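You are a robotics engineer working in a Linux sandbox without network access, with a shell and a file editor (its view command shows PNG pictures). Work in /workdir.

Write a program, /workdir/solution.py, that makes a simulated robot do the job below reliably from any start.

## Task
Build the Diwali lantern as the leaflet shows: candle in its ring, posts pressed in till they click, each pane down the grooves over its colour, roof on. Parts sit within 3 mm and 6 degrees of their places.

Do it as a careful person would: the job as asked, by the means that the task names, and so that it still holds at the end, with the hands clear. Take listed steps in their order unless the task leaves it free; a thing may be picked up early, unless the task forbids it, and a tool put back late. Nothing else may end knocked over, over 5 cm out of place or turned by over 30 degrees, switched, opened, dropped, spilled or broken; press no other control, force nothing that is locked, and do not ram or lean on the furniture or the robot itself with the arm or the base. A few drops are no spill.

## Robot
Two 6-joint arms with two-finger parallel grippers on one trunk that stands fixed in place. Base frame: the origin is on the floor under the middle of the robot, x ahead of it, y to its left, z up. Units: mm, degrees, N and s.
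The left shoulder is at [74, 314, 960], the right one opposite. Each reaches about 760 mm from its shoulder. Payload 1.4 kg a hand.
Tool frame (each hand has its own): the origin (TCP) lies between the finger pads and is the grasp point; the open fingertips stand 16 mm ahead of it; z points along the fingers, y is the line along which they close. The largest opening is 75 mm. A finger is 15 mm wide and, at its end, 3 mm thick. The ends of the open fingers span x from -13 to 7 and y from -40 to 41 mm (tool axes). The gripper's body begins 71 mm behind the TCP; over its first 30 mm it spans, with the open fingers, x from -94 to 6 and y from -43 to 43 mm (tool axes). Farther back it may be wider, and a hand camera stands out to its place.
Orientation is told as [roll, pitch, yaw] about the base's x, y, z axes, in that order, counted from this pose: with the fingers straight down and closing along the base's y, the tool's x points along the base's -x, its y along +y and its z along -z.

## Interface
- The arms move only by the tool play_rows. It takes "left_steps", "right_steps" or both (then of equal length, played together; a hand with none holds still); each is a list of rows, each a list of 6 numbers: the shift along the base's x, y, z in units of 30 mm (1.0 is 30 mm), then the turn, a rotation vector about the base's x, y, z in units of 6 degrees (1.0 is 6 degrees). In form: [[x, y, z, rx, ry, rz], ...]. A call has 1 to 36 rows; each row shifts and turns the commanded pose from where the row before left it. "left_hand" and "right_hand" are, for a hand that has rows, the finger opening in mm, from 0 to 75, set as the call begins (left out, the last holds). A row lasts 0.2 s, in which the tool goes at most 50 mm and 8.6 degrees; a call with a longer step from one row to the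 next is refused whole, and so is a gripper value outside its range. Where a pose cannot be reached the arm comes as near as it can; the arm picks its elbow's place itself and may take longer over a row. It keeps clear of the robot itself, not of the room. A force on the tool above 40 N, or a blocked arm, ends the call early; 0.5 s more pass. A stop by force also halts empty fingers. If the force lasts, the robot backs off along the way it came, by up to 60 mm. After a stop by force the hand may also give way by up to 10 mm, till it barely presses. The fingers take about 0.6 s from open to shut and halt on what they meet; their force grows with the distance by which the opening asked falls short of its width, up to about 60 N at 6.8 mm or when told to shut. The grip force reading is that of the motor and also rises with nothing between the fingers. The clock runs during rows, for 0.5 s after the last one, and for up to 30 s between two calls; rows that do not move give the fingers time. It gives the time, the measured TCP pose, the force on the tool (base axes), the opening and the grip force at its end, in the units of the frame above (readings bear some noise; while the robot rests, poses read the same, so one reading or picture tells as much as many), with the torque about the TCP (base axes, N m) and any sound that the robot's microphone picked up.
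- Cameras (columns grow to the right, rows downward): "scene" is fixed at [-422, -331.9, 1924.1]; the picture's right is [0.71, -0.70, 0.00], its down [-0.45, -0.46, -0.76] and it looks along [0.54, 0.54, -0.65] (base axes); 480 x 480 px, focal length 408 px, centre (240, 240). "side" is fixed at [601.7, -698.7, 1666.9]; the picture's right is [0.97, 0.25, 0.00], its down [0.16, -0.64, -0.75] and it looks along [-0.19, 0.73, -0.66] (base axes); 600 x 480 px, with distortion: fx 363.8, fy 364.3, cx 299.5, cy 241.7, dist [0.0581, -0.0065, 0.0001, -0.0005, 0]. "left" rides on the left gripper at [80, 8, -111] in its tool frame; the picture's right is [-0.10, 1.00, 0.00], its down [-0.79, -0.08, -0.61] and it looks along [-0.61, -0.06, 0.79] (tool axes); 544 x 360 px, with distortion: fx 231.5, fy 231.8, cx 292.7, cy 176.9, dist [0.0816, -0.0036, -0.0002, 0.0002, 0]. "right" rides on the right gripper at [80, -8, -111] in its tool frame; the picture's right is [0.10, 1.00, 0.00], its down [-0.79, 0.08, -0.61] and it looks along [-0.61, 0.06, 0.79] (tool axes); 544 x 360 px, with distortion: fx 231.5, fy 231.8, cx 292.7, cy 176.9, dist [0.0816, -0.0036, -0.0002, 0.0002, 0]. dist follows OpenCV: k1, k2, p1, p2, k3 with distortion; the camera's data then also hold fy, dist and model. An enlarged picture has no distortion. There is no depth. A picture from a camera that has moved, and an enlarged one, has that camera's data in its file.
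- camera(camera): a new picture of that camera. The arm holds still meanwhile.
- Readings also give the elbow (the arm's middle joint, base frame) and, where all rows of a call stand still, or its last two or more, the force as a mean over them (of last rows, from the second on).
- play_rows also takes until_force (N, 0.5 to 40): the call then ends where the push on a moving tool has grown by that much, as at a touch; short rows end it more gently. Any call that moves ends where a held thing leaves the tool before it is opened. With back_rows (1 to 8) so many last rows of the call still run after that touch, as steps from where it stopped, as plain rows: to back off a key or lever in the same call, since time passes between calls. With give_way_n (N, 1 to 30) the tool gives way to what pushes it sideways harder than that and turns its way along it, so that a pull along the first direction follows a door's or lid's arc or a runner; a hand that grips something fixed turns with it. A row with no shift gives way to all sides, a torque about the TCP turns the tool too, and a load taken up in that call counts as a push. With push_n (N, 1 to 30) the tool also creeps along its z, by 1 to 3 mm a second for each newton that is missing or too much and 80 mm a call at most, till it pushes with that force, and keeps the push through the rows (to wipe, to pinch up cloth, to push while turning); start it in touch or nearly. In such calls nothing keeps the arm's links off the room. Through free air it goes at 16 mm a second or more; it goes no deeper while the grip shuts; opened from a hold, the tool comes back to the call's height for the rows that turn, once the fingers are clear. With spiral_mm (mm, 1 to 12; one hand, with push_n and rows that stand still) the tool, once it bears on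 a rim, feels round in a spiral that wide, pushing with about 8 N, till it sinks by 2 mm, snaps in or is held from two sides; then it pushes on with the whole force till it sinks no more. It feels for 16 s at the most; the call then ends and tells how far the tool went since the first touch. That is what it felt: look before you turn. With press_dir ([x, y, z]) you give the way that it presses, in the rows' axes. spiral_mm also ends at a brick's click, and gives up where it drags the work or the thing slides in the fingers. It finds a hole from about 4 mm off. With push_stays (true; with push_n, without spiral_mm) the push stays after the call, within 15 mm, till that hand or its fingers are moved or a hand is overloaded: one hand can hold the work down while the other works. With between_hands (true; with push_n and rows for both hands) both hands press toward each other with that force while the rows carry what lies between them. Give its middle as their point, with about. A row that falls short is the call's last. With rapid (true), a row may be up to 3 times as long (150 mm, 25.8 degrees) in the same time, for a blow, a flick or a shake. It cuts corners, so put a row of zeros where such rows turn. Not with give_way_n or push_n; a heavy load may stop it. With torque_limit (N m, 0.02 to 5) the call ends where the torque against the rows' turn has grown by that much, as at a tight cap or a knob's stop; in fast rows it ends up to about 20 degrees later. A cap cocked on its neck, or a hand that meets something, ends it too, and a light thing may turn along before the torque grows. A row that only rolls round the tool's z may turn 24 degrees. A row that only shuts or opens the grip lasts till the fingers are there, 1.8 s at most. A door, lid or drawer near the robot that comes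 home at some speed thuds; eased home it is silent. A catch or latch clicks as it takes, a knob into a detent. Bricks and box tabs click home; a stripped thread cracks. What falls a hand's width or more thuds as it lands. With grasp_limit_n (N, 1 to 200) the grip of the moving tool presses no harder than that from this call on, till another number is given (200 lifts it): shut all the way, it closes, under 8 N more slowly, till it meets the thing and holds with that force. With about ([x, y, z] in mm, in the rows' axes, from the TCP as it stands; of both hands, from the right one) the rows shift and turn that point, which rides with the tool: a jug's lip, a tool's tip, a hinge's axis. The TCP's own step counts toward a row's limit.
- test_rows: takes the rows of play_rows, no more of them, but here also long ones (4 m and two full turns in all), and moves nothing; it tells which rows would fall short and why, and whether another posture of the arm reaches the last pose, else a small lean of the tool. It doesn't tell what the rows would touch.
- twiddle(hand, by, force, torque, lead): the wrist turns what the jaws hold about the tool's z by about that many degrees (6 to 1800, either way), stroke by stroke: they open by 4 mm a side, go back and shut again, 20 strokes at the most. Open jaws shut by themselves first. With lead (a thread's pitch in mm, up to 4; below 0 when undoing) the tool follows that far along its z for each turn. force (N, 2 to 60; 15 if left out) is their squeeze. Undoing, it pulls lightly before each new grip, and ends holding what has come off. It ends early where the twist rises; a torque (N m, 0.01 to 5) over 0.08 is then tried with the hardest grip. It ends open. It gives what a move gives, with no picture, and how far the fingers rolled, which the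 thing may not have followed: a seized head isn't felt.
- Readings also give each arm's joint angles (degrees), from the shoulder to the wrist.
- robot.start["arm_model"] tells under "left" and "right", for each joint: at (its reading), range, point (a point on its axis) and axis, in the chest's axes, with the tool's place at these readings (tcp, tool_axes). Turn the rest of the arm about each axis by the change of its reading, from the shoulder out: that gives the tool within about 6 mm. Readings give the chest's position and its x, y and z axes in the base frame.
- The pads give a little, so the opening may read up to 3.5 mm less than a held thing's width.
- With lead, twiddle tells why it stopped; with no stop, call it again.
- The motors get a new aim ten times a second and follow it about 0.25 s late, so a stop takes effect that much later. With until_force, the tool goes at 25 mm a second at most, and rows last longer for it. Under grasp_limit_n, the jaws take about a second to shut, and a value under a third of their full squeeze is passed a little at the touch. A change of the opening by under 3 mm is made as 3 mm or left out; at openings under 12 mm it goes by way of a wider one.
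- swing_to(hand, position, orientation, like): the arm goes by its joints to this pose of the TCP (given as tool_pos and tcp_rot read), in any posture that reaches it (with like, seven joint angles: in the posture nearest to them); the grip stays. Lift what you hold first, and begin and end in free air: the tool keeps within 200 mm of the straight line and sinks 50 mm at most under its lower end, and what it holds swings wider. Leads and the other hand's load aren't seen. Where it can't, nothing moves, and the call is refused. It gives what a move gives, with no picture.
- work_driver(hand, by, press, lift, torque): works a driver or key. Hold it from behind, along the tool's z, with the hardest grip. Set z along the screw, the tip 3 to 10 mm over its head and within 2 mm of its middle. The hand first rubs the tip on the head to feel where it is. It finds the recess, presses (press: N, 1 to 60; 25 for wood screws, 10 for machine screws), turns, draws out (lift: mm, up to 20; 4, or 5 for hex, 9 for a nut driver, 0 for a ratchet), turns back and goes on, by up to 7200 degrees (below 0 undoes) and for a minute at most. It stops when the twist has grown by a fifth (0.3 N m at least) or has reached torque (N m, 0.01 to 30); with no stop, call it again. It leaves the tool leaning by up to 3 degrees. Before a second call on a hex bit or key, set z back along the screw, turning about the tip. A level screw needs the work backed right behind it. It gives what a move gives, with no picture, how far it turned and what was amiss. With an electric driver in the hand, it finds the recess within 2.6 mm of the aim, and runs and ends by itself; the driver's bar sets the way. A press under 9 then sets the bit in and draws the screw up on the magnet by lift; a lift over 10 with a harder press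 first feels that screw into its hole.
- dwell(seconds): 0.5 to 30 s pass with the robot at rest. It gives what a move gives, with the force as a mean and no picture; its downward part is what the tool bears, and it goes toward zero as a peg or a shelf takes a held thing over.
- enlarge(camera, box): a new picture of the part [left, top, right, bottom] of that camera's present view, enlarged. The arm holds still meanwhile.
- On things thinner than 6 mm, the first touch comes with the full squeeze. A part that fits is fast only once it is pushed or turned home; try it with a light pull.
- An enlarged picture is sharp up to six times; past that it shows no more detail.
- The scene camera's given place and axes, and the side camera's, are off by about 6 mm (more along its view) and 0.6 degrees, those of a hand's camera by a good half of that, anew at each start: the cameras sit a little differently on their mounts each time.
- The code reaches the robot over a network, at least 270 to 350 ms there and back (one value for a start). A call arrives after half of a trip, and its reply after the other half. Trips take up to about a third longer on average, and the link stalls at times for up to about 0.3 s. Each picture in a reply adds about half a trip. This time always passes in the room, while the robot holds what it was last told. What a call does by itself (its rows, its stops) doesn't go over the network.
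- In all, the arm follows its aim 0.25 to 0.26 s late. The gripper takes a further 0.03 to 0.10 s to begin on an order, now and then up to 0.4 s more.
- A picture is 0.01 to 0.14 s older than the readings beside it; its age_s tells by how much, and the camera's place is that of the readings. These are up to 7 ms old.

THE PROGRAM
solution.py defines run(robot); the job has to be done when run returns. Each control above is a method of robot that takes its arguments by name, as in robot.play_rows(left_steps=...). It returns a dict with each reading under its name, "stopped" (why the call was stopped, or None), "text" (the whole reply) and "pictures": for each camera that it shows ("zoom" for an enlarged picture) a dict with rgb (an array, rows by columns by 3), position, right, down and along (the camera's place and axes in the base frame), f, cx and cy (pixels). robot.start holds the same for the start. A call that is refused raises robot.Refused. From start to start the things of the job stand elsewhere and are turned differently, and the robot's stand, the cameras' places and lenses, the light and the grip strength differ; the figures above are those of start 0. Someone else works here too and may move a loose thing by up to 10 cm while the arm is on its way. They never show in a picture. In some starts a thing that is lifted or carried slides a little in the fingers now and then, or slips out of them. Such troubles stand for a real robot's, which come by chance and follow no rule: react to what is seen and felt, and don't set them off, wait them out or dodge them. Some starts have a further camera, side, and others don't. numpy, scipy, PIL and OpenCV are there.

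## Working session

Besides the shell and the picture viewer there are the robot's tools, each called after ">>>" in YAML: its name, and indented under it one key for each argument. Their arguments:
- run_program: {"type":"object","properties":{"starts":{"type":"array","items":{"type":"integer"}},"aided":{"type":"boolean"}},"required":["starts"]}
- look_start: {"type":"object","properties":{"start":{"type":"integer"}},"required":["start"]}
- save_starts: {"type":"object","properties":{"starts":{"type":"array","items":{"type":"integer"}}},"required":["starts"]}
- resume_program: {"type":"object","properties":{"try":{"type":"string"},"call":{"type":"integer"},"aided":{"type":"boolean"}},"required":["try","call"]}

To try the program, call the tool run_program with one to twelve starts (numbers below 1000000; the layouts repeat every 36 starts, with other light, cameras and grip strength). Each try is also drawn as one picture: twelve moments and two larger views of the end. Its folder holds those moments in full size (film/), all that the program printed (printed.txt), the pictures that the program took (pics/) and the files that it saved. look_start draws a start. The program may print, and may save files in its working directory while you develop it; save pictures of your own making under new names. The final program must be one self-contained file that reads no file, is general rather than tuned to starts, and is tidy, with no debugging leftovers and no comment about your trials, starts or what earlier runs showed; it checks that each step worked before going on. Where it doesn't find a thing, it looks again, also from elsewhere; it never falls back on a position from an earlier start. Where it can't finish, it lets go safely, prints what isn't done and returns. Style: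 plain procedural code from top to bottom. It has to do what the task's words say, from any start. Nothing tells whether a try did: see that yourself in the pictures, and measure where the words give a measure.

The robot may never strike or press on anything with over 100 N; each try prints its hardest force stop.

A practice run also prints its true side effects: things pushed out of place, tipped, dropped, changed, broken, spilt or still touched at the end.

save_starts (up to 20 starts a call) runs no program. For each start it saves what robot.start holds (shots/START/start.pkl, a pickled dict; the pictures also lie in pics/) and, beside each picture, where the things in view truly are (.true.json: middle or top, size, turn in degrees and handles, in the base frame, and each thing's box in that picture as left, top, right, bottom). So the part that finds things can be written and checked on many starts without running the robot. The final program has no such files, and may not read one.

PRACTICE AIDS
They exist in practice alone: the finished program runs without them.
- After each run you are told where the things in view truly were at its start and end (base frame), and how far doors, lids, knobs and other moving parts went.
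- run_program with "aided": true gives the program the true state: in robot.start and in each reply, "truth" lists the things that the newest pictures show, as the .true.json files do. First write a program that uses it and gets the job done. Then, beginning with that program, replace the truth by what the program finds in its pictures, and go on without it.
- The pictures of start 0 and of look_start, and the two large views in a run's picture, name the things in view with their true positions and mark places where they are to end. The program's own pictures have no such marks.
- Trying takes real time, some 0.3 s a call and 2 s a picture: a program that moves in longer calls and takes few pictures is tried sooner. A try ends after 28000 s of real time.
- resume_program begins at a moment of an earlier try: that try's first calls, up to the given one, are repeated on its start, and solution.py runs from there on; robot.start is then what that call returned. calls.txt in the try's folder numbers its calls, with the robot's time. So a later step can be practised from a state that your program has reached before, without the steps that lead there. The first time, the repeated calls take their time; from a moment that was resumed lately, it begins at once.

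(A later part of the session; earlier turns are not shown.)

```bash
cd /workdir; sed -n 1520,1910p final_out.py
```

```text
    free = outside(view, alike, int(view["f"] / 70)) * np.maximum(outside(view, map(extent, others)), own > 0.3)
    own = cv2.morphologyEx(own, cv2.MORPH_CLOSE, np.ones((2 * int(view["f"] / 100) + 1,) * 2))
    maps = dict(maps, evidence=(2 * own - 1) * maps["open"])
    return dict(view, maps={name: image * free for name, image in maps.items()})


def coverage(views, kind, poses):
    """How much of its own colour, less other colours, a part would cover with its middle at these poses."""
    (points, faces), total = SURFACES[kind], 0
    points = points @ poses[:, :3, :3].transpose(0, 2, 1) + poses[:, None, :3, 3]
    for view in views:
        rays = (view["pose"][:3, 3] - poses[:, :3, 3]) / 300
        area = abs(np.einsum("ni,nij->nj", rays, poses[:, :3, :3])) @ faces / norm(rays, axis=1) ** 3
        total += area * sample(view["maps"]["evidence"], project(view, points)).mean(1)
    return total


def settle(views, kind, T, spread):
    """The pose round T, along and about its axes, with the best coverage."""
    for k, steps in enumerate(np.random.default_rng(0).normal(size=(16, 400, 6)) * spread):
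        steps *= 0.85 ** k
        T = T @ pose_of(steps[np.argsort(coverage(views, kind, T @ pose_of(steps)))[-10:]].mean(0))
    return T


def fallen_places(views, kind, board):
    """Scored poses, at any angle, in which the views together may show a part of this kind."""
    if kind == "candle":
        looks = [(colour, wanted, apply(LYING, points)) for colour, wanted, points in CANDLE_LOOKS]
        return [(score, T @ LYING) for score, T in scan(views, looks, board - 4, range(0, 360, 30), 3.0, 30, 3)]
    spots, places = np.mgrid[170:720:7, -640:640:7, board - 10:board + 130:7].T, []
    votes = sum(sample(view["maps"]["evidence"], project(view, spots)) for view in views)
    spots = np.random.default_rng(0).choice(spots.reshape(-1, 3)[np.argsort(votes.ravel())[-2000:]], 30000)
    poses = pose_of(np.c_[spots, Rotation.random(len(spots), random_state=0).as_rotvec(degrees=True)])
    scores = coverage(views, kind, poses)
    for _ in range(16):
        T = settle(views, kind, poses[scores.argmax()], [8, 8, 12, 12, 12, 20])
        scores[norm(spots - spots[scores.argmax()], axis=1) < 28] = -9
        places.append((coverage(views, kind, T[None])[0], T @ inv(MIDDLE)))
    return places


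def likeliest(places, part):
    """The best few of these scored poses that keep apart from each other and from the known parts of this kind."""
    chosen, taken = [], [p["pose"] for p in standing_parts() if p["kind"] == part["kind"]]
    for score, T in sorted(places, key=lambda place: -place[0]):
        apart = all(norm(difference(P @ MIDDLE, T @ MIDDLE)[:3]) > 15 for P in taken + chosen)
        if score > 0.1 and len(chosen) < 3 and apart:
            chosen.append(T)
    return chosen


def inspect_fallen(robot, part, views):
    """Checks a fallen part from the places of the wide views that show it best, and measures it."""
    name, middle = part["kind"], part["pose"] @ MIDDLE

    def shown(view):
        if name in SURFACES:
            return coverage([view], name, middle[None])[0]
        free = sample(view["maps"]["open"], project(view, extent(part))).mean()
        return free / norm(view["pose"][:3, 3] - middle[:3, 3])

    for wide in sorted(views, key=shown, reverse=True)[:2]:
        travel(robot, wide["arm"], wide["pose"] @ inv(ARMS[wide["arm"]]["mount"]))
        view = look(robot, wide["arm"], extent(part), 22)
        T = settle([without_known(view, part)], name, middle, [4, 4, 5, 4, 4, 4]) if name in SURFACES else middle
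        eye = apply(inv(T), view["pose"][:3, 3])
        T = T @ turn("z", np.degrees(np.arctan2(eye[1], eye[0])) * (name == "post"))
        share, T = locate(view, part, T @ inv(MIDDLE), DOUBTS[name][1])
        if share > 0.54:
            part["pose"] = T
            return True
    return False


def turned_as_before(views, T, last):
    """The base's pose, turned by sixths so that its colours lie as they are known to, and else as it last lay."""
    T, marks = T @ turn("z", 60 * round(wrap(yaw_of(last) - yaw_of(T)) / 60)), np.array(part_of("base")["marks"])
    return max((T @ turn("z", angle) for angle in (0, 60, -60)), key=lambda B: (marks == marks_on(views, B)).sum())


def find_again(robot, part):
    """Looks for the base where it was, or for a part in the seats it may have dropped into; then ever farther round."""
    name, last, base, tried = part["kind"], part["pose"], part_of("base"), []
    board = base["pose"][2, 3] - 14
    free = sorted((hand for hand in HANDS if ARMS[hand]["load"] is None), key=lambda hand: -HANDS[hand] * last[1, 3])
    for T in [last] if part is base else [base["pose"] @ seat for seat in seats_for(part)]:
        part["pose"] = T
        if norm(difference(last, T)[:2]) < 45 and inspect(robot, free[0], part):
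            part["state"] = "standing" if part is base else "dropped in"
            return
    for reach, count in ((100, 3), (160, 3), (240, 4), (320, 5)):
        part["pose"], views = None, []
        offsets = np.linspace(-reach, reach, 9)
        spots = np.array([(last[0, 3] + x, last[1, 3] + y, board) for x in offsets for y in offsets])
        for hand in free:
            views += look_around(robot, hand, spots, count + (hand == free[0]), tried)
        tried += views
        views = views if part is base else [without_known(view, part) for view in views]
        options = [("fallen", T) for T in likeliest([] if part is base else fallen_places(views, name, board), part)]
        options += [("standing", T) for T in likeliest(places_for(views, name, board, [part["colour"]]), part)]
        for state, T in options:
            note_pose(part, turned_as_before(views, T, last) if part is base else T)
            hand = max(free, key=lambda hand: HANDS[hand] * T[1, 3])
            if inspect_fallen(robot, part, views) if state == "fallen" else inspect(robot, hand, part):
                part["state"] = "fallen" if lean_of(part["pose"]) > 5 and part is not base else "standing"
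                return
    note_pose(part, last)
    raise Trouble("the %s was not found again" % name)


def cross_grip(height, tilt, spin, depth):
    """The tool's pose, in a part's frame, whose fingertips reach so deep past its axis at this height."""
    return shift(0, 0, height) @ pointing(spin, tilt) @ shift(1, 0, depth - 16)


def grips_from_above(part):
    """The grips, in its own frame, that take a fallen part.

    The roof is taken by its knob, the others near an end, and a pane also by its faces."""
    name, T, angles = part["kind"], part["pose"], range(-180, 180, 15)
    spin = 0 if name == "pane" else np.degrees(np.arctan2(T[2, 1], T[2, 0]))
    heights, depths = [10] if name == "candle" else (12, 24, 36, 72, 84, 96), (10, 5) if name == "pane" else [10]
    if name == "roof":
        grips = [grip_on(name, tilt, angle) for tilt, angle in itertools.product((15, 30, 45), angles)]
    else:
        grips = [cross_grip(height, tilt, spin + side, depth)
                 for height, tilt, side, depth in itertools.product(heights, angles, (0, 180), depths)]
    if name == "pane":
        grips += [shift(0, y, z) @ turn("x", angle) @ cross_grip(0, 0, side, 10)
                  for y, z, angle, side in itertools.product((-15, 15), (14, 93), angles, (-90, 90))]
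    points = KINDS[name]["model"]["samples"][:, :3]
    return [grip for grip in grips if (T @ grip)[2, 2] < -0.72 and apply(inv(grip), points)[:, 2].min() > -52]


def plan_lift(part):
    """The hand and grip that leave the fingers most room round a fallen part, and the opening to come with.

    After a miss, the next best ones get a chance too."""
    stands = [placed_at(p["home"], STANDS[p["kind"]]) for p in PARTS if p["kind"] in STANDS]
    floor = min(extent(part)[:, 2].min(), part_of("base")["pose"][2, 3] - 14)
    chance = np.random.default_rng(part["misses"])
    columns, plans = np.vstack([columns_of(standing_parts(part)), (0, 0, floor - 6, 2000)] + stands), []
    for hand, grip in itertools.product(HANDS, grips_from_above(part)):
        T, opening = part["pose"] @ grip, max(width_in(part, grip) + 15, 26)
        tips = placed_at(T, [(x, y * (opening / 2 + 2), 14, 2) for x in (-5, 2) for y in (-1, 1)])
        room = min(slack(hand, T @ shift(0, 0, -back), columns, opening) for back in (0, 45))
        aside = min(clearance(tips + (0, 0, 4, 0), columns), 3 * (tips[:, 2].min() - floor + 3))
        if room > -12:
            merit = min(room, 10) + min(aside, 5) - 12 * T[2, 2]
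            plans.append((merit + 4 * part["misses"] * chance.random(), hand, grip, opening))
    if not plans:
        raise Trouble("no hand can reach the fallen " + part["kind"])
    return max(plans, key=lambda plan: plan[0])[1:]


def reach_in(robot, hand, T):
    """Goes forward along the fingers to a pose, and makes good what it misses by. Says whether it got there."""
    for stop, allowed in ((T @ shift(0, 0, -35), 25), (T, 22)):
        if move(robot, hand, [stop], 10) or norm(difference(tool(hand), stop)[:3]) > allowed:
            return False
    return not move(robot, hand, [shift(*0.7 * difference(tool(hand), T)[:3]) @ T], 10)


def take_fallen(robot, part):
    """Picks a fallen part up as it lies."""
    hand, grip, opening = plan_lift(part)
    T, part["misses"] = part["pose"] @ grip, part["misses"] + 1
    checked(travel(robot, hand, T @ shift(0, 0, -45), opening))
    steady_at(robot, hand, T @ shift(0, 0, -45))
    share, pose = locate(look(robot, hand, extent(part), 20), part, part["pose"], [7, 7, 7, 3, 3, 0])
    if share > 0.5:
        T, part["pose"] = shift(*difference(part["pose"] @ MIDDLE, pose @ MIDDLE)[:3]) @ T, pose
    if not (reach_in(robot, hand, T) and grasp(robot, hand, part, part["pose"])):
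        set_fingers(robot, hand, opening)
        move(robot, hand, [tool(hand) @ shift(0, 0, -45)], 12)
        raise Trouble("the fingers missed the fallen " + part["kind"], part)
    part["lay"], part["misses"] = tool(hand)[:3, 3], 0
    checked(move(robot, hand, [shift(0, 0, 45) @ T], 12))
    checked(move(robot, hand, [raised(hand, T, safe_height() + 70)]))


def lengthwise(part, grip):
    """Whether this grip comes along the part's length, and holds it as it has to be held to be put in."""
    return abs(grip[2, 2]) > 0.65 and width_in(part, grip) > 10


def check_loose(robot, hand, part):
    """Measures how a part that had fallen sits in the fingers. Either end of a pane may count as its top."""
    part["pose"] = tool(hand) @ inv(part["grip"])
    share, pose = locate(look(robot, hand, extent(part), 20), part, part["pose"], [4, 4, 6, 4, 8, 0])
    grip = inv(pose) @ tool(hand) if share > 0.5 else part["grip"]
    flip = part["kind"] == "pane" and (grip[2, 2] > 0 if lengthwise(part, grip) else grip[2, 3] > 54)
    part["grip"] = shift(0, 0, 107) @ turn("x", 180) @ grip if flip else grip


def plan_hand_over(giver, part, goals):
    """The part's pose in the air, and the grip with which the other hand takes it: upright, or else by its free end."""
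    name, taker, columns, grips, plans = part["kind"], OTHER[giver], columns_of(standing_parts()), [], []
    spins = range(0, 360, KINDS[name]["repeat"])
    if part["grip"][2, 3] < 54:
        for tilt in range(15, 50, 5):
            room = max(room_at(taker, name, goal, grip_on(name, tilt), columns) for goal in goals)
            grips += [(room, grip_on(name, tilt, spin)) for spin in spins]
        grips += [(-10, cross_grip(87, tilt, spin, 10)) for tilt in (90, 70, -90, -110)
                  for spin in spins if name == "pane"]
    else:
        grips = [(15, cross_grip(20, tilt, spin, 10)) for tilt in (90, 110, -90, -70) for spin in spins]
    holding = placed_at(part["grip"], hand_balls(75))
    grips = [(min(room, gap_between(holding, placed_at(grip, hand_balls(75))) - 15), grip) for room, grip in grips]
    grips = sorted(grips, key=lambda option: -option[0])[:10]
    for spin in Rotation.random(1500, random_state=0).as_rotvec(degrees=True):
        pose = pose_of(np.r_[400, 0, 1070, spin]) @ inv(MIDDLE)
        if margin(giver, pose @ part["grip"]) > 3:
            given = min(slack(giver, pose @ part["grip"] @ shift(0, 0, -back), columns) for back in (0, 50))
            for room, grip in [option for option in grips if margin(taker, pose @ option[1]) > 3]:
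                taken = min(slack(taker, pose @ grip @ shift(0, 0, -back), columns) for back in (0, 60))
                plans.append((min(given, taken, 40) / 3 + min(room, given, taken), pose, grip))
    if not plans:
        raise Trouble("the hands cannot pass the " + name)
    return max(plans, key=lambda plan: plan[0])[1:]


def hand_over(robot, giver, part, goals):
    """Passes a part that cannot be put in as it is held to the other hand."""
    taker = OTHER[giver]
    pose, grip = plan_hand_over(giver, part, goals)
    travel(robot, taker, parking(taker))
    checked(swing(robot, giver, pose @ part["grip"]))
    part["pose"] = tool(giver) @ inv(part["grip"])
    swing(robot, taker, part["pose"] @ grip @ shift(0, 0, -60))
    share, pose = locate(look(robot, taker, extent(part), 25), part, part["pose"], [10, 10, 10, 4, 4, 0])
    as_planned = share > 0.45 and pose[:3, 2] @ part["pose"][:3, 2] > 0
    part["grip"] = inv(pose) @ tool(giver) if share > 0.45 else part["grip"]
    passed = as_planned and reach_in(robot, taker, pose @ grip) and grasp(robot, taker, part, pose)
    leaver, keeper = (giver, taker) if passed else (taker, giver)
    set_fingers(robot, leaver, 75)
    ARMS[leaver]["load"] = None
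    move(robot, leaver, [tool(leaver) @ shift(0, 0, -50 * as_planned)], 12)
    swing(robot, leaver, parking(leaver))
    checked(swing(robot, keeper, shift(340, 130 * HANDS[keeper], 1020) @ pointing(-30 * HANDS[keeper], 25)))
    if not passed:
        raise Trouble("the other hand did not get hold of the " + part["kind"])


def set_upright(robot, part, goals):
    """Passes a part that had fallen from hand to hand till one holds it so that it can be put in."""
    for _ in range(4):
        hand, columns = holder(part), columns_of(standing_parts())
        check_loose(robot, hand, part)
        grip = part["grip"]
        room = max(room_at(hand, part["kind"], goal, grip, columns) for goal in goals)
        if part["kind"] == "roof" or lengthwise(part, grip) and grip[2, 2] < 0 and room > -15:
            part["state"] = "standing"
            return
        hand_over(robot, hand, part, goals)
    raise Trouble("the %s could not be set upright" % part["kind"])


# ---------------------------------------------------------------- the job

def stand_back(robot):
    """Lifts both hands and what they hold clear of the parts and parks them, round each other if need be."""
    for hand in sorted(HANDS, key=lambda hand: ARMS[hand]["load"] is not None):
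        part = ARMS[hand]["load"]
        height = safe_height() + (0 if part is None else part["grip"][2, 3] - KINDS[part["kind"]]["foot"] - 25)
        if tool(hand)[2, 3] < height:
            move(robot, hand, [shift(0, 0, 10) @ tool(hand), raised(hand, tool(hand), height)], 15)
        for _ in range(3):
            if tool(hand)[2, 3] < height - 20 or not move(robot, hand, [parking(hand)]):
                break
            away = tool(hand)[:2, 3] - tool(OTHER[hand])[:2, 3]
            move(robot, hand, [shift(*50 * away / norm(away), 0) @ tool(hand)])


def regroup(robot, trouble):
    """After a trouble: sees what the hands still hold, stands back, checks on the base and looks for what is lost."""
    print("Trying again:", trouble.args[0])
    for part in trouble.args[1:]:
        part["state"] = "lost"
    for hand, arm in ARMS.items():
        part = arm["load"]
        glide(robot, hand, [arm["q"]] * 5)
        if part is not None and (part["kind"] == "base" or not holds(hand, part, part["grip"])):
            note_pose(part, standing(*tool(hand)[:2, 3], part["home"][2, 3], yaw_of(tool(hand) @ inv(part["grip"]))))
            let_go(robot, hand, part)
            part["state"] = "lost"
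    stand_back(robot)
    for part in PARTS:
        if part["kind"] == "base" or part["state"] == "lost":
            find_again(robot, part)


def persist(robot, step, *args):
    """Does a step, and does it again after mending what went wrong."""
    for _ in range(5):
        try:
            return step(robot, *args)
        except (Trouble, robot.Refused) as trouble:
            regroup(robot, trouble if isinstance(trouble, Trouble) else Trouble(str(trouble)))
    step(robot, *args)


def centre_base(robot):
    """Brings the base to the free spot beside the pane row where both arms reach all round it best."""
    base, panes = part_of("base"), [p for p in PARTS if p["kind"] == "pane"]
    row = standing(*np.mean([p["pose"][:3, 3] for p in panes], 0), yaw_of(panes[0]["pose"]))
    side = np.sign(apply(inv(row), base["pose"][:3, 3])[1])
    spots = apply(row, [(x, y * side, 0) for x in range(-85, 86, 5) for y in range(130, 260, 3)])[:, :2]
    keep = {"post": 130, "pane": 147, "candle": 125, "roof": 185}
    crowding = np.max([keep[p["kind"]] - norm(spots - p["pose"][:2, 3], axis=1) for p in PARTS if p is not base], 0)
    spot = spots[(norm(spots - (340, 0), axis=1) + 10 * np.maximum(crowding, 0)).argmin()]
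    yaw = bearing("right", spot) - 5
    for _ in range(2):
        if norm(spot - base["pose"][:2, 3]) > 10 or abs(wrap(yaw - yaw_of(base["pose"]), 60)) > 7:
            move_base(robot, standing(*spot, 0, yaw))


def seats_for(part):
    """The free seats that the part may take: for posts the farthest from the arm first, for panes the nearest."""
    base = part_of("base")
    if part["kind"] in ("candle", "roof"):
        return [shift(0, 0, 103 if part["kind"] == "roof" else 0)]
    if part["kind"] == "post":
        seats = [shift(*socket) for socket in SOCKETS]
    else:
        seats = [turn("z", 60 * k) @ shift(60.62, 0, 0) for k in range(6) if base["marks"][k] == part["colour"]]
    seats = [T for T in seats if all(p["seat"] is None or norm(p["seat"][:3, 3] - T[:3, 3]) > 5 for p in PARTS)]
    if not seats:
        raise Trouble("there is no free place for a %s pane" % part["colour"])
    shoulder = (60, 300 * np.sign(part["home"][1, 3] - base["pose"][1, 3]))
    return sorted(seats, key=lambda T: norm((base["pose"] @ T)[:2, 3] - shoulder), reverse=part["kind"] == "post")


def fit_part(robot, part):
    """Takes a part from wherever it is, gets it upright into a hand and puts it in."""
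    seats, base = seats_for(part), part_of("base")
    if part["state"] == "dropped in":
        hand = max(HANDS, key=lambda hand: HANDS[hand] * part["pose"][1, 3])
        part["state"], ARMS[hand]["heard"] = "standing", ""
        seat = min(seats, key=lambda seat: norm(difference(base["pose"] @ seat, part["pose"])[:3]))
        make_sure(robot, hand, part, seat)
        return
    if holder(part) is None and part["state"] == "fallen":
        take_fallen(robot, part)
    elif holder(part) is None:
        pick_up(robot, part, seats[0])
    if part["state"] == "fallen":
        set_upright(robot, part, [base["pose"] @ seat for seat in seats])
    hand, columns = holder(part), columns_of(standing_parts())
    rooms = [min(room_at(hand, part["kind"], base["pose"] @ seat, part["grip"], columns), 0) for seat in seats]
    put_in(robot, hand, part, seats[np.argmax(rooms)])


def put_back(robot, hand):
    """Sets what the hand holds down where it was taken from."""
    part = ARMS[hand]["load"]
    T, high = part["home"] @ part["grip"], safe_height() + 80
    if part["state"] == "fallen":
        T = shift(*part["lay"]) @ pointing(bearing(hand, part["lay"]), 0)
    move(robot, hand, [raised(hand, tool(hand), high), raised(hand, T, high), shift(0, 0, 35) @ T])
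    land(robot, hand, T, 25, free=False)
    part["pose"] = T @ inv(part["grip"])
    let_go(robot, hand, part)
    stand_back(robot)


def run(robot):
    wake(robot)
    try:
        survey(robot)
        persist(robot, centre_base)
        for kind in ("candle", "post", "pane", "roof"):
            parts = [p for p in PARTS if p["kind"] == kind]
            for part in sorted(parts, key=lambda p: p["pose"][0, 3] - 0.3 * p["pose"][1, 3]):
                persist(robot, fit_part, part)
        print("The lantern is built.")
    except (Trouble, robot.Refused) as trouble:
        left = [p["kind"] for p in PARTS if p["seat"] is None]
        print("Stopped: %s. Not done: %s." % (trouble.args[0], ", ".join(left) or "all of the lantern"))
    stand_back(robot)
    for hand in HANDS:
        if ARMS[hand]["load"] is not None:
            put_back(robot, hand)
```

```bash
cd /workdir; cp final_out.py solution.py; grep -n -i "dbg\|dump\|pickle\|open(\|truth" solution.py; python -c "import solution; print(solution.run)"; md5sum solution.py
```

```text
<function run at 0x7faff4d163e0>
7e518259fec73d5774650c0cb7354bee  solution.py
```

>>> run_program:
  starts: [132,136,138,140,144,159,163,169,170,175,177,178]

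```text
start 132: the program ran to its end; ended at 816 s after 448 calls; force stops 0; side effects: none; picture: runs/047_start132/film.png
truly, at the start (base frame, mm): lantern base middle [443.0, -54.0, 764.0], turned -85.0 degrees; battery candle middle [348.0, 192.0, 784.0], turned 177.0 degrees; pink lantern pane middle [296.0, -286.0, 807.0], turned -90.0 degrees; yellow lantern pane middle [396.0, -286.0, 807.0], turned -90.0 degrees; green lantern pane middle [446.0, -286.0, 807.0], turned -90.0 degrees; pink lantern pane middle [496.0, -286.0, 807.0], turned -90.0 degrees; yellow lantern pane middle [546.0, -286.0, 807.0], turned -90.0 degrees; green lantern pane middle [346.0, -286.0, 807.0], turned -90.0 degrees; lantern roof middle [502.0, -432.0, 790.0], turned 27.0 degrees; lantern post middle [351.0, 49.0, 818.0], turned -90.0 degrees; lantern post middle [421.0, 49.0, 818.0], turned -90.0 degrees; lantern post middle [491.0, 49.0, 818.0], turned -90.0 degrees; lantern post middle [351.0, 109.0, 818.0], turned -90.0 degrees; lantern post middle [421.0, 109.0, 818.0], turned -90.0 degrees; lantern post middle [491.0, 109.0, 818.0], turned -90.0 degrees; teacloth middle [445.0, 383.0, 768.0], its own corners [[412.0, 368.0, 745.0], [481.0, 312.0, 746.0], [525.0, 452.0, 746.0], [355.0, 435.0, 746.0]], 29% lying open
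truly, at the end (base frame, mm): lantern base middle [332.0, -90.0, 764.0], turned -88.0 degrees; battery candle middle [332.0, -91.0, 798.0], turned 135.0 degrees; pink lantern pane middle [278.0, -62.0, 821.0], turned -118.0 degrees; yellow lantern pane middle [281.0, -123.0, 821.0], turned -58.0 degrees; green lantern pane middle [330.0, -30.0, 821.0], turned 2.0 degrees; pink lantern pane middle [386.0, -119.0, 821.0], turned -117.0 degrees; yellow lantern pane middle [384.0, -59.0, 821.0], turned -58.0 degrees; green lantern pane middle [335.0, -151.0, 821.0], turned 2.0 degrees; lantern roof middle [333.0, -90.0, 907.0], turned 92.0 degrees; lantern post middle [402.0, -88.0, 818.0], turned -87.0 degrees; lantern post middle [365.0, -29.0, 818.0], turned -148.0 degrees; lantern post middle [295.0, -31.0, 818.0], turned -88.0 degrees; lantern post middle [369.0, -150.0, 818.0], turned -28.0 degrees; lantern post middle [300.0, -152.0, 818.0], turned -88.0 degrees; lantern post middle [262.0, -93.0, 818.0], turned -148.0 degrees; teacloth middle [445.0, 383.0, 768.0], its own corners [[412.0, 368.0, 745.0], [481.0, 312.0, 746.0], [525.0, 452.0, 746.0], [355.0, 435.0, 746.0]], 29% lying open
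Trying again: the roof is not where it was
The lantern is built.

start 136: the program ran to its end; ended at 793 s after 439 calls; force stops 0; side effects: none; picture: runs/047_start136/film.png
truly, at the start (base frame, mm): lantern base middle [416.0, 78.0, 764.0], turned -113.0 degrees; battery candle middle [375.0, 328.0, 784.0], turned -50.0 degrees; pink lantern pane middle [346.0, -136.0, 807.0], turned -90.0 degrees; yellow lantern pane middle [446.0, -136.0, 807.0], turned -90.0 degrees; green lantern pane middle [496.0, -136.0, 807.0], turned -90.0 degrees; pink lantern pane middle [546.0, -136.0, 807.0], turned -90.0 degrees; yellow lantern pane middle [596.0, -136.0, 807.0], turned -90.0 degrees; green lantern pane middle [396.0, -136.0, 807.0], turned -90.0 degrees; lantern roof middle [542.0, -289.0, 790.0], turned -116.0 degrees; lantern post middle [401.0, 199.0, 818.0], turned -90.0 degrees; lantern post middle [471.0, 199.0, 818.0], turned -90.0 degrees; lantern post middle [541.0, 199.0, 818.0], turned -90.0 degrees; lantern post middle [401.0, 259.0, 818.0], turned -90.0 degrees; lantern post middle [471.0, 259.0, 818.0], turned -90.0 degrees; lantern post middle [541.0, 259.0, 818.0], turned -90.0 degrees; teacloth middle [495.0, 533.0, 768.0], its own corners [[462.0, 518.0, 745.0], [531.0, 462.0, 746.0], [575.0, 602.0, 746.0], [405.0, 585.0, 746.0]], 29% lying open
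truly, at the end (base frame, mm): lantern base middle [387.0, 12.0, 764.0], turned -142.0 degrees; battery candle middle [387.0, 12.0, 798.0], turned -149.0 degrees; pink lantern pane middle [395.0, -48.0, 821.0], turned 8.0 degrees; yellow lantern pane middle [330.0, 35.0, 821.0], turned -112.0 degrees; green lantern pane middle [434.0, 49.0, 821.0], turned -52.0 degrees; pink lantern pane middle [378.0, 72.0, 821.0], turned 9.0 degrees; yellow lantern pane middle [443.0, -11.0, 821.0], turned -112.0 degrees; green lantern pane middle [339.0, -26.0, 821.0], turned -52.0 degrees; lantern roof middle [386.0, 12.0, 907.0], turned -82.0 degrees; lantern post middle [456.0, 22.0, 818.0], turned -82.0 degrees; lantern post middle [413.0, 77.0, 818.0], turned -82.0 degrees; lantern post middle [343.0, 67.0, 818.0], turned -82.0 degrees; lantern post middle [430.0, -43.0, 818.0], turned -82.0 degrees; lantern post middle [361.0, -53.0, 818.0], turned -82.0 degrees; lantern post middle [317.0, 2.0, 818.0], turned -82.0 degrees; teacloth middle [495.0, 533.0, 768.0], its own corners [[462.0, 518.0, 745.0], [531.0, 462.0, 746.0], [575.0, 602.0, 746.0], [405.0, 585.0, 746.0]], 29% lying open
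The lantern is built.

start 138: the program ran to its end; ended at 853 s after 477 calls; force stops 0; side effects: none; picture: runs/047_start138/film.png
truly, at the start (base frame, mm): lantern base middle [481.0, -78.0, 764.0], turned 82.0 degrees; battery candle middle [450.0, 222.0, 784.0], turned 178.0 degrees; pink lantern pane middle [396.0, -286.0, 807.0], turned -90.0 degrees; yellow lantern pane middle [496.0, -286.0, 807.0], turned -90.0 degrees; green lantern pane middle [546.0, -286.0, 807.0], turned -90.0 degrees; pink lantern pane middle [596.0, -286.0, 807.0], turned -90.0 degrees; yellow lantern pane middle [646.0, -286.0, 807.0], turned -90.0 degrees; green lantern pane middle [446.0, -286.0, 807.0], turned -90.0 degrees; lantern roof middle [532.0, -457.0, 790.0], turned -13.0 degrees; lantern post middle [451.0, 49.0, 818.0], turned -90.0 degrees; lantern post middle [521.0, 49.0, 818.0], turned -90.0 degrees; lantern post middle [591.0, 49.0, 818.0], turned -90.0 degrees; lantern post middle [451.0, 109.0, 818.0], turned -90.0 degrees; lantern post middle [521.0, 109.0, 818.0], turned -90.0 degrees; lantern post middle [591.0, 109.0, 818.0], turned -90.0 degrees; teacloth middle [545.0, 383.0, 768.0], its own corners [[512.0, 368.0, 745.0], [581.0, 312.0, 746.0], [625.0, 452.0, 746.0], [455.0, 435.0, 746.0]], 29% lying open
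truly, at the end (base frame, mm): lantern base middle [438.0, -85.0, 764.0], turned 83.0 degrees; battery candle middle [439.0, -86.0, 798.0], turned 142.0 degrees; pink lantern pane middle [390.0, -49.0, 821.0], turned -127.0 degrees; yellow lantern pane middle [383.0, -109.0, 821.0], turned -67.0 degrees; green lantern pane middle [446.0, -25.0, 821.0], turned -7.0 degrees; pink lantern pane middle [487.0, -121.0, 821.0], turned -127.0 degrees; yellow lantern pane middle [494.0, -61.0, 821.0], turned -67.0 degrees; green lantern pane middle [431.0, -146.0, 821.0], turned -7.0 degrees; lantern roof middle [438.0, -85.0, 907.0], turned 23.0 degrees; lantern post middle [397.0, -142.0, 818.0], turned -97.0 degrees; lantern post middle [480.0, -29.0, 818.0], turned -97.0 degrees; lantern post middle [411.0, -21.0, 818.0], turned -97.0 degrees; lantern post middle [466.0, -150.0, 818.0], turned -37.0 degrees; lantern post middle [508.0, -94.0, 818.0], turned -97.0 degrees; lantern post middle [369.0, -77.0, 818.0], turned -97.0 degrees; teacloth middle [545.0, 383.0, 768.0], its own corners [[512.0, 368.0, 745.0], [581.0, 312.0, 746.0], [625.0, 452.0, 746.0], [455.0, 435.0, 746.0]], 29% lying open
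The lantern is built.

start 140: the program ran to its end; ended at 731 s after 419 calls; force stops 0; side effects: none; picture: runs/047_start140/film.png
truly, at the start (base frame, mm): lantern base middle [323.0, 24.0, 764.0], turned -149.0 degrees; battery candle middle [339.0, 292.0, 784.0], turned -52.0 degrees; pink lantern pane middle [296.0, -186.0, 807.0], turned -90.0 degrees; yellow lantern pane middle [396.0, -186.0, 807.0], turned -90.0 degrees; green lantern pane middle [446.0, -186.0, 807.0], turned -90.0 degrees; pink lantern pane middle [496.0, -186.0, 807.0], turned -90.0 degrees; yellow lantern pane middle [546.0, -186.0, 807.0], turned -90.0 degrees; green lantern pane middle [346.0, -186.0, 807.0], turned -90.0 degrees; lantern roof middle [394.0, -377.0, 790.0], turned -103.0 degrees; lantern post middle [351.0, 149.0, 818.0], turned -90.0 degrees; lantern post middle [421.0, 149.0, 818.0], turned -90.0 degrees; lantern post middle [491.0, 149.0, 818.0], turned -90.0 degrees; lantern post middle [351.0, 209.0, 818.0], turned -90.0 degrees; lantern post middle [421.0, 209.0, 818.0], turned -90.0 degrees; lantern post middle [491.0, 209.0, 818.0], turned -90.0 degrees; cream parts board middle [421.0, -21.0, 759.0], turned -90.0 degrees
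truly, at the end (base frame, mm): lantern base middle [342.0, -7.0, 764.0], turned -139.0 degrees; battery candle middle [342.0, -7.0, 798.0], turned -160.0 degrees; pink lantern pane middle [354.0, -66.0, 821.0], turned 11.0 degrees; yellow lantern pane middle [285.0, 13.0, 821.0], turned -109.0 degrees; green lantern pane middle [388.0, 33.0, 821.0], turned -50.0 degrees; pink lantern pane middle [331.0, 53.0, 821.0], turned 11.0 degrees; yellow lantern pane middle [400.0, -26.0, 821.0], turned -109.0 degrees; green lantern pane middle [296.0, -46.0, 821.0], turned -49.0 degrees; lantern roof middle [342.0, -7.0, 907.0], turned -19.0 degrees; lantern post middle [411.0, 6.0, 818.0], turned -79.0 degrees; lantern post middle [365.0, 59.0, 818.0], turned -139.0 degrees; lantern post middle [297.0, 46.0, 818.0], turned -79.0 degrees; lantern post middle [388.0, -60.0, 818.0], turned -20.0 degrees; lantern post middle [319.0, -73.0, 818.0], turned -79.0 degrees; lantern post middle [274.0, -20.0, 818.0], turned -79.0 degrees; teacloth middle [445.0, 483.0, 768.0], its own corners [[412.0, 468.0, 745.0], [481.0, 412.0, 746.0], [525.0, 552.0, 746.0], [355.0, 535.0, 746.0]], 29% lying open
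The lantern is built.

start 144: the program ran to its end; ended at 776 s after 440 calls; force stops 0; side effects: none; picture: runs/047_start144/film.png
truly, at the start (base frame, mm): lantern base middle [423.0, 85.0, 764.0], turned -102.0 degrees; battery candle middle [369.0, 431.0, 784.0], turned 135.0 degrees; pink lantern pane middle [346.0, -86.0, 807.0], turned -90.0 degrees; yellow lantern pane middle [446.0, -86.0, 807.0], turned -90.0 degrees; green lantern pane middle [496.0, -86.0, 807.0], turned -90.0 degrees; pink lantern pane middle [546.0, -86.0, 807.0], turned -90.0 degrees; yellow lantern pane middle [596.0, -86.0, 807.0], turned -90.0 degrees; green lantern pane middle [396.0, -86.0, 807.0], turned -90.0 degrees; lantern roof middle [478.0, -256.0, 790.0], turned -103.0 degrees; lantern post middle [401.0, 249.0, 818.0], turned -90.0 degrees; lantern post middle [471.0, 249.0, 818.0], turned -90.0 degrees; lantern post middle [541.0, 249.0, 818.0], turned -90.0 degrees; lantern post middle [401.0, 309.0, 818.0], turned -90.0 degrees; lantern post middle [471.0, 309.0, 818.0], turned -90.0 degrees; lantern post middle [541.0, 309.0, 818.0], turned -90.0 degrees; teacloth middle [495.0, 583.0, 768.0], its own corners [[462.0, 568.0, 745.0], [531.0, 512.0, 746.0], [575.0, 652.0, 746.0], [405.0, 635.0, 746.0]], 29% lying open
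truly, at the end (base frame, mm): lantern base middle [387.0, 68.0, 764.0], turned -79.0 degrees; battery candle middle [387.0, 67.0, 798.0], turned 85.0 degrees; pink lantern pane middle [330.0, 87.0, 821.0], turned -109.0 degrees; yellow lantern pane middle [340.0, 28.0, 821.0], turned -49.0 degrees; green lantern pane middle [376.0, 127.0, 821.0], turned 11.0 degrees; pink lantern pane middle [444.0, 47.0, 821.0], turned -109.0 degrees; yellow lantern pane middle [432.0, 107.0, 821.0], turned -49.0 degrees; green lantern pane middle [398.0, 8.0, 821.0], turned 11.0 degrees; lantern roof middle [386.0, 68.0, 907.0], turned -79.0 degrees; lantern post middle [456.0, 80.0, 818.0], turned -80.0 degrees; lantern post middle [410.0, 134.0, 818.0], turned -79.0 degrees; lantern post middle [341.0, 121.0, 818.0], turned -79.0 degrees; lantern post middle [432.0, 14.0, 818.0], turned -79.0 degrees; lantern post middle [364.0, 1.0, 818.0], turned -80.0 degrees; lantern post middle [318.0, 55.0, 818.0], turned -79.0 degrees; teacloth middle [495.0, 583.0, 768.0], its own corners [[462.0, 568.0, 745.0], [531.0, 512.0, 746.0], [575.0, 652.0, 746.0], [405.0, 635.0, 746.0]], 29% lying open
The lantern is built.

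start 159: the program ran to its end; ended at 1219 s after 643 calls; force stops 1, the hardest at 43 N; side effects: none; picture: runs/047_start159/film.png
truly, at the start (base frame, mm): lantern base middle [488.0, -95.0, 764.0], turned 131.0 degrees; battery candle middle [489.0, 218.0, 784.0], turned 178.0 degrees; pink lantern pane middle [396.0, -286.0, 807.0], turned -90.0 degrees; yellow lantern pane middle [496.0, -286.0, 807.0], turned -90.0 degrees; green lantern pane middle [546.0, -286.0, 807.0], turned -90.0 degrees; pink lantern pane middle [596.0, -286.0, 807.0], turned -90.0 degrees; yellow lantern pane middle [646.0, -286.0, 807.0], turned -90.0 degrees; green lantern pane middle [446.0, -286.0, 807.0], turned -90.0 degrees; lantern roof middle [485.0, -492.0, 790.0], turned 73.0 degrees; lantern post middle [451.0, 49.0, 818.0], turned -90.0 degrees; lantern post middle [521.0, 49.0, 818.0], turned -90.0 degrees; lantern post middle [591.0, 49.0, 818.0], turned -90.0 degrees; lantern post middle [451.0, 109.0, 818.0], turned -90.0 degrees; lantern post middle [521.0, 109.0, 818.0], turned -90.0 degrees; lantern post middle [591.0, 109.0, 818.0], turned -90.0 degrees; teacloth middle [545.0, 383.0, 768.0], its own corners [[512.0, 368.0, 745.0], [581.0, 312.0, 746.0], [625.0, 452.0, 746.0], [455.0, 435.0, 746.0]], 29% lying open
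truly, at the end (base frame, mm): lantern base middle [437.0, -83.0, 764.0], turned 144.0 degrees; battery candle middle [438.0, -83.0, 798.0], turned 142.0 degrees; pink lantern pane middle [382.0, -109.0, 821.0], turned -66.0 degrees; yellow lantern pane middle [431.0, -143.0, 821.0], turned -6.0 degrees; green lantern pane middle [486.0, -119.0, 821.0], turned -126.0 degrees; pink lantern pane middle [492.0, -58.0, 821.0], turned -66.0 degrees; yellow lantern pane middle [646.0, -286.0, 807.0], turned -90.0 degrees; green lantern pane middle [388.0, -48.0, 821.0], turned -125.0 degrees; lantern roof middle [485.0, -492.0, 790.0], turned 73.0 degrees; lantern post middle [507.0, -90.0, 818.0], turned -96.0 degrees; lantern post middle [478.0, -26.0, 818.0], turned -96.0 degrees; lantern post middle [408.0, -19.0, 818.0], turned -96.0 degrees; lantern post middle [466.0, -147.0, 818.0], turned -35.0 degrees; lantern post middle [396.0, -140.0, 818.0], turned -93.0 degrees; lantern post middle [367.0, -76.0, 818.0], turned -95.0 degrees; teacloth middle [545.0, 383.0, 768.0], its own corners [[512.0, 368.0, 745.0], [581.0, 312.0, 746.0], [625.0, 452.0, 746.0], [455.0, 435.0, 746.0]], 29% lying open
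Trying again: the post would not go in
Trying again: a move was cut short: the hand met something
Trying again: a move was cut short: the hand met something
Trying again: a move was cut short: the hand met something
Trying again: a move was cut short: the hand met something
Trying again: a move was cut short: the hand met something
Trying again: a move was cut short: the hand met something
Stopped: a move was cut short: the hand met something. Not done: pane, roof.

start 163: the program ran to its end; ended at 792 s after 482 calls; force stops 0; side effects: none; picture: runs/047_start163/film.png
truly, at the start (base frame, mm): lantern base middle [322.0, -16.0, 764.0], turned 11.0 degrees; battery candle middle [351.0, 310.0, 784.0], turned -26.0 degrees; pink lantern pane middle [296.0, -186.0, 807.0], turned -90.0 degrees; yellow lantern pane middle [396.0, -186.0, 807.0], turned -90.0 degrees; green lantern pane middle [446.0, -186.0, 807.0], turned -90.0 degrees; pink lantern pane middle [496.0, -186.0, 807.0], turned -90.0 degrees; yellow lantern pane middle [546.0, -186.0, 807.0], turned -90.0 degrees; green lantern pane middle [346.0, -186.0, 807.0], turned -90.0 degrees; lantern roof middle [434.0, -346.0, 790.0], turned 164.0 degrees; lantern post middle [351.0, 149.0, 818.0], turned -90.0 degrees; lantern post middle [421.0, 149.0, 818.0], turned -90.0 degrees; lantern post middle [491.0, 149.0, 818.0], turned -90.0 degrees; lantern post middle [351.0, 209.0, 818.0], turned -90.0 degrees; lantern post middle [421.0, 209.0, 818.0], turned -90.0 degrees; lantern post middle [491.0, 209.0, 818.0], turned -90.0 degrees; cream parts board middle [421.0, -21.0, 759.0], turned -90.0 degrees
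truly, at the end (base frame, mm): lantern base middle [339.0, -2.0, 764.0], turned -18.0 degrees; battery candle middle [339.0, -3.0, 798.0], turned -106.0 degrees; pink lantern pane middle [293.0, -43.0, 821.0], turned -48.0 degrees; yellow lantern pane middle [351.0, -62.0, 821.0], turned 12.0 degrees; green lantern pane middle [396.0, -21.0, 821.0], turned -108.0 degrees; pink lantern pane middle [384.0, 37.0, 821.0], turned -48.0 degrees; yellow lantern pane middle [326.0, 57.0, 821.0], turned 12.0 degrees; green lantern pane middle [281.0, 16.0, 821.0], turned -108.0 degrees; lantern roof middle [338.0, -2.0, 907.0], turned -138.0 degrees; lantern post middle [407.0, 12.0, 818.0], turned -79.0 degrees; lantern post middle [361.0, 64.0, 818.0], turned -79.0 degrees; lantern post middle [292.0, 50.0, 818.0], turned -79.0 degrees; lantern post middle [385.0, -55.0, 818.0], turned -18.0 degrees; lantern post middle [316.0, -69.0, 818.0], turned -138.0 degrees; lantern post middle [270.0, -16.0, 818.0], turned -138.0 degrees; teacloth middle [445.0, 483.0, 768.0], its own corners [[412.0, 468.0, 745.0], [481.0, 412.0, 746.0], [525.0, 552.0, 746.0], [355.0, 535.0, 746.0]], 29% lying open
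The lantern is built.

start 169: the program ran to its end; ended at 133 s after 98 calls; force stops 0; side effects: none; picture: runs/047_start169/film.png
truly, at the start (base frame, mm): lantern base middle [526.0, 128.0, 764.0], turned 165.0 degrees; battery candle middle [426.0, 408.0, 784.0], turned 4.0 degrees; pink lantern pane middle [396.0, -86.0, 807.0], turned -90.0 degrees; yellow lantern pane middle [496.0, -86.0, 807.0], turned -90.0 degrees; green lantern pane middle [546.0, -86.0, 807.0], turned -90.0 degrees; pink lantern pane middle [596.0, -86.0, 807.0], turned -90.0 degrees; yellow lantern pane middle [646.0, -86.0, 807.0], turned -90.0 degrees; green lantern pane middle [446.0, -86.0, 807.0], turned -90.0 degrees; lantern roof middle [469.0, -260.0, 790.0], turned -153.0 degrees; lantern post middle [451.0, 249.0, 818.0], turned -90.0 degrees; lantern post middle [521.0, 249.0, 818.0], turned -90.0 degrees; lantern post middle [591.0, 249.0, 818.0], turned -90.0 degrees; lantern post middle [451.0, 309.0, 818.0], turned -90.0 degrees; lantern post middle [521.0, 309.0, 818.0], turned -90.0 degrees; lantern post middle [591.0, 309.0, 818.0], turned -90.0 degrees; cream parts board middle [521.0, 79.0, 759.0], turned -90.0 degrees
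truly, at the end (base frame, mm): lantern base middle [526.0, 128.0, 764.0], turned 165.0 degrees; battery candle middle [426.0, 408.0, 784.0], turned 4.0 degrees; pink lantern pane middle [396.0, -86.0, 807.0], turned -90.0 degrees; yellow lantern pane middle [496.0, -86.0, 807.0], turned -90.0 degrees; green lantern pane middle [546.0, -86.0, 807.0], turned -90.0 degrees; pink lantern pane middle [596.0, -86.0, 807.0], turned -90.0 degrees; yellow lantern pane middle [646.0, -86.0, 807.0], turned -90.0 degrees; green lantern pane middle [446.0, -86.0, 807.0], turned -90.0 degrees; lantern roof middle [469.0, -260.0, 790.0], turned -153.0 degrees; lantern post middle [451.0, 249.0, 818.0], turned -90.0 degrees; lantern post middle [521.0, 249.0, 818.0], turned -90.0 degrees; lantern post middle [591.0, 249.0, 818.0], turned -90.0 degrees; lantern post middle [451.0, 309.0, 818.0], turned -90.0 degrees; lantern post middle [521.0, 309.0, 818.0], turned -90.0 degrees; lantern post middle [591.0, 309.0, 818.0], turned -90.0 degrees; teacloth middle [545.0, 583.0, 768.0], its own corners [[512.0, 568.0, 745.0], [581.0, 512.0, 746.0], [625.0, 652.0, 746.0], [455.0, 635.0, 746.0]], 29% lying open
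Stopped: the base was not found. Not done: all of the lantern.

start 170: the program ran to its end; ended at 740 s after 429 calls; force stops 0; side effects: none; picture: runs/047_start170/film.png
truly, at the start (base frame, mm): lantern base middle [520.0, -14.0, 764.0], turned -172.0 degrees; battery candle middle [398.0, 326.0, 784.0], turned 80.0 degrees; pink lantern pane middle [346.0, -186.0, 807.0], turned -90.0 degrees; yellow lantern pane middle [446.0, -186.0, 807.0], turned -90.0 degrees; green lantern pane middle [496.0, -186.0, 807.0], turned -90.0 degrees; pink lantern pane middle [546.0, -186.0, 807.0], turned -90.0 degrees; yellow lantern pane middle [596.0, -186.0, 807.0], turned -90.0 degrees; green lantern pane middle [396.0, -186.0, 807.0], turned -90.0 degrees; lantern roof middle [468.0, -364.0, 790.0], turned -18.0 degrees; lantern post middle [401.0, 149.0, 818.0], turned -90.0 degrees; lantern post middle [471.0, 149.0, 818.0], turned -90.0 degrees; lantern post middle [541.0, 149.0, 818.0], turned -90.0 degrees; lantern post middle [401.0, 209.0, 818.0], turned -90.0 degrees; lantern post middle [471.0, 209.0, 818.0], turned -90.0 degrees; lantern post middle [541.0, 209.0, 818.0], turned -90.0 degrees; teacloth middle [495.0, 483.0, 768.0], its own corners [[462.0, 468.0, 745.0], [531.0, 412.0, 746.0], [575.0, 552.0, 746.0], [405.0, 535.0, 746.0]], 29% lying open
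truly, at the end (base frame, mm): lantern base middle [380.0, 6.0, 764.0], turned 160.0 degrees; battery candle middle [381.0, 6.0, 798.0], turned 43.0 degrees; pink lantern pane middle [334.0, -33.0, 821.0], turned -50.0 degrees; yellow lantern pane middle [391.0, -54.0, 821.0], turned 10.0 degrees; green lantern pane middle [437.0, -15.0, 821.0], turned -110.0 degrees; pink lantern pane middle [427.0, 45.0, 821.0], turned -50.0 degrees; yellow lantern pane middle [370.0, 65.0, 821.0], turned 10.0 degrees; green lantern pane middle [324.0, 28.0, 821.0], turned -110.0 degrees; lantern roof middle [380.0, 7.0, 907.0], turned 39.0 degrees; lantern post middle [449.0, 18.0, 818.0], turned -81.0 degrees; lantern post middle [405.0, 72.0, 818.0], turned -80.0 degrees; lantern post middle [336.0, 60.0, 818.0], turned -141.0 degrees; lantern post middle [425.0, -48.0, 818.0], turned -20.0 degrees; lantern post middle [356.0, -60.0, 818.0], turned -140.0 degrees; lantern post middle [311.0, -6.0, 818.0], turned -140.0 degrees; teacloth middle [495.0, 483.0, 768.0], its own corners [[462.0, 468.0, 745.0], [531.0, 412.0, 746.0], [575.0, 552.0, 746.0], [405.0, 535.0, 746.0]], 29% lying open
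The lantern is built.

start 175: the program ran to its end; ended at 1050 s after 573 calls; force stops 0; side effects: none; picture: runs/047_start175/film.png
truly, at the start (base frame, mm): lantern base middle [441.0, -64.0, 764.0], turned -153.0 degrees; battery candle middle [386.0, 266.0, 784.0], turned -151.0 degrees; pink lantern pane middle [346.0, -236.0, 807.0], turned -90.0 degrees; yellow lantern pane middle [446.0, -236.0, 807.0], turned -90.0 degrees; green lantern pane middle [496.0, -236.0, 807.0], turned -90.0 degrees; pink lantern pane middle [546.0, -236.0, 807.0], turned -90.0 degrees; yellow lantern pane middle [596.0, -236.0, 807.0], turned -90.0 degrees; green lantern pane middle [396.0, -236.0, 807.0], turned -90.0 degrees; lantern roof middle [372.0, -441.0, 790.0], turned 25.0 degrees; lantern post middle [401.0, 99.0, 818.0], turned -90.0 degrees; lantern post middle [471.0, 99.0, 818.0], turned -90.0 degrees; lantern post middle [541.0, 99.0, 818.0], turned -90.0 degrees; lantern post middle [401.0, 159.0, 818.0], turned -90.0 degrees; lantern post middle [471.0, 159.0, 818.0], turned -90.0 degrees; lantern post middle [541.0, 159.0, 818.0], turned -90.0 degrees; teacloth middle [495.0, 433.0, 768.0], its own corners [[462.0, 418.0, 745.0], [531.0, 362.0, 746.0], [575.0, 502.0, 746.0], [405.0, 485.0, 746.0]], 29% lying open
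truly, at the end (base frame, mm): lantern base middle [389.0, -38.0, 764.0], turned -147.0 degrees; battery candle middle [390.0, -38.0, 798.0], turned 168.0 degrees; pink lantern pane middle [392.0, -98.0, 821.0], turned 3.0 degrees; yellow lantern pane middle [335.0, -10.0, 821.0], turned -118.0 degrees; green lantern pane middle [440.0, -5.0, 821.0], turned -57.0 degrees; pink lantern pane middle [386.0, 23.0, 821.0], turned 3.0 degrees; yellow lantern pane middle [443.0, -66.0, 821.0], turned -118.0 degrees; green lantern pane middle [339.0, -71.0, 821.0], turned -57.0 degrees; lantern roof middle [389.0, -37.0, 907.0], turned 93.0 degrees; lantern post middle [459.0, -34.0, 818.0], turned -87.0 degrees; lantern post middle [421.0, 25.0, 818.0], turned -27.0 degrees; lantern post middle [351.0, 21.0, 818.0], turned -147.0 degrees; lantern post middle [427.0, -96.0, 818.0], turned -27.0 degrees; lantern post middle [357.0, -100.0, 818.0], turned 33.0 degrees; lantern post middle [319.0, -41.0, 818.0], turned -87.0 degrees; teacloth middle [495.0, 433.0, 768.0], its own corners [[462.0, 418.0, 745.0], [531.0, 362.0, 746.0], [575.0, 502.0, 746.0], [405.0, 485.0, 746.0]], 29% lying open
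Trying again: a move was cut short: stopped in row 4 (left hand): the held thing left the tool; the commanded pose is now the measured one
Trying again: the post is not where it was
The lantern is built.

start 177: the program ran to its end; ended at 777 s after 429 calls; force stops 0; side effects: none; picture: runs/047_start177/film.png
truly, at the start (base frame, mm): lantern base middle [333.0, -50.0, 764.0], turned -125.0 degrees; battery candle middle [357.0, 221.0, 784.0], turned -73.0 degrees; pink lantern pane middle [296.0, -236.0, 807.0], turned -90.0 degrees; yellow lantern pane middle [396.0, -236.0, 807.0], turned -90.0 degrees; green lantern pane middle [446.0, -236.0, 807.0], turned -90.0 degrees; pink lantern pane middle [496.0, -236.0, 807.0], turned -90.0 degrees; yellow lantern pane middle [546.0, -236.0, 807.0], turned -90.0 degrees; green lantern pane middle [346.0, -236.0, 807.0], turned -90.0 degrees; lantern roof middle [307.0, -413.0, 790.0], turned -48.0 degrees; lantern post middle [351.0, 99.0, 818.0], turned -90.0 degrees; lantern post middle [421.0, 99.0, 818.0], turned -90.0 degrees; lantern post middle [491.0, 99.0, 818.0], turned -90.0 degrees; lantern post middle [351.0, 159.0, 818.0], turned -90.0 degrees; lantern post middle [421.0, 159.0, 818.0], turned -90.0 degrees; lantern post middle [491.0, 159.0, 818.0], turned -90.0 degrees; teacloth middle [445.0, 433.0, 768.0], its own corners [[412.0, 418.0, 745.0], [481.0, 362.0, 746.0], [525.0, 502.0, 746.0], [355.0, 485.0, 746.0]], 29% lying open
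truly, at the end (base frame, mm): lantern base middle [354.0, -30.0, 764.0], turned -141.0 degrees; battery candle middle [354.0, -30.0, 798.0], turned -78.0 degrees; pink lantern pane middle [364.0, -90.0, 821.0], turned 9.0 degrees; yellow lantern pane middle [298.0, -9.0, 821.0], turned -110.0 degrees; green lantern pane middle [401.0, 8.0, 821.0], turned -51.0 degrees; pink lantern pane middle [344.0, 30.0, 821.0], turned 9.0 degrees; yellow lantern pane middle [411.0, -52.0, 821.0], turned -111.0 degrees; green lantern pane middle [307.0, -69.0, 821.0], turned -51.0 degrees; lantern roof middle [354.0, -30.0, 907.0], turned 99.0 degrees; lantern post middle [423.0, -19.0, 818.0], turned -81.0 degrees; lantern post middle [379.0, 35.0, 818.0], turned -140.0 degrees; lantern post middle [310.0, 24.0, 818.0], turned -81.0 degrees; lantern post middle [399.0, -85.0, 818.0], turned -20.0 degrees; lantern post middle [330.0, -96.0, 818.0], turned -80.0 degrees; lantern post middle [285.0, -42.0, 818.0], turned -140.0 degrees; teacloth middle [445.0, 433.0, 768.0], its own corners [[412.0, 418.0, 745.0], [481.0, 362.0, 746.0], [525.0, 502.0, 746.0], [355.0, 485.0, 746.0]], 29% lying open
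The lantern is built.

start 178: the program ran to its end; ended at 840 s after 483 calls; force stops 0; side effects: none; picture: runs/047_start178/film.png
truly, at the start (base frame, mm): lantern base middle [457.0, 132.0, 764.0], turned 102.0 degrees; battery candle middle [370.0, 389.0, 784.0], turned 135.0 degrees; pink lantern pane middle [296.0, -86.0, 807.0], turned -90.0 degrees; yellow lantern pane middle [396.0, -86.0, 807.0], turned -90.0 degrees; green lantern pane middle [446.0, -86.0, 807.0], turned -90.0 degrees; pink lantern pane middle [496.0, -86.0, 807.0], turned -90.0 degrees; yellow lantern pane middle [546.0, -86.0, 807.0], turned -90.0 degrees; green lantern pane middle [346.0, -86.0, 807.0], turned -90.0 degrees; lantern roof middle [446.0, -233.0, 790.0], turned 21.0 degrees; lantern post middle [351.0, 249.0, 818.0], turned -90.0 degrees; lantern post middle [421.0, 249.0, 818.0], turned -90.0 degrees; lantern post middle [491.0, 249.0, 818.0], turned -90.0 degrees; lantern post middle [351.0, 309.0, 818.0], turned -90.0 degrees; lantern post middle [421.0, 309.0, 818.0], turned -90.0 degrees; lantern post middle [491.0, 309.0, 818.0], turned -90.0 degrees; cream parts board middle [421.0, 79.0, 759.0], turned -90.0 degrees
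truly, at the end (base frame, mm): lantern base middle [342.0, 61.0, 764.0], turned 111.0 degrees; battery candle middle [343.0, 61.0, 798.0], turned 68.0 degrees; pink lantern pane middle [282.0, 71.0, 821.0], turned -99.0 degrees; yellow lantern pane middle [304.0, 14.0, 821.0], turned -39.0 degrees; green lantern pane middle [322.0, 118.0, 821.0], turned 21.0 degrees; pink lantern pane middle [402.0, 51.0, 821.0], turned -100.0 degrees; yellow lantern pane middle [381.0, 108.0, 821.0], turned -39.0 degrees; green lantern pane middle [364.0, 4.0, 821.0], turned 21.0 degrees; lantern roof middle [342.0, 61.0, 907.0], turned 51.0 degrees; lantern post middle [331.0, -9.0, 818.0], turned -129.0 degrees; lantern post middle [277.0, 36.0, 818.0], turned 171.0 degrees; lantern post middle [288.0, 105.0, 818.0], turned -129.0 degrees; lantern post middle [397.0, 16.0, 818.0], turned 171.0 degrees; lantern post middle [408.0, 85.0, 818.0], turned -70.0 degrees; lantern post middle [354.0, 130.0, 818.0], turned -130.0 degrees; teacloth middle [445.0, 583.0, 768.0], its own corners [[412.0, 568.0, 745.0], [481.0, 512.0, 746.0], [525.0, 652.0, 746.0], [355.0, 635.0, 746.0]], 29% lying open
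The lantern is built.
```

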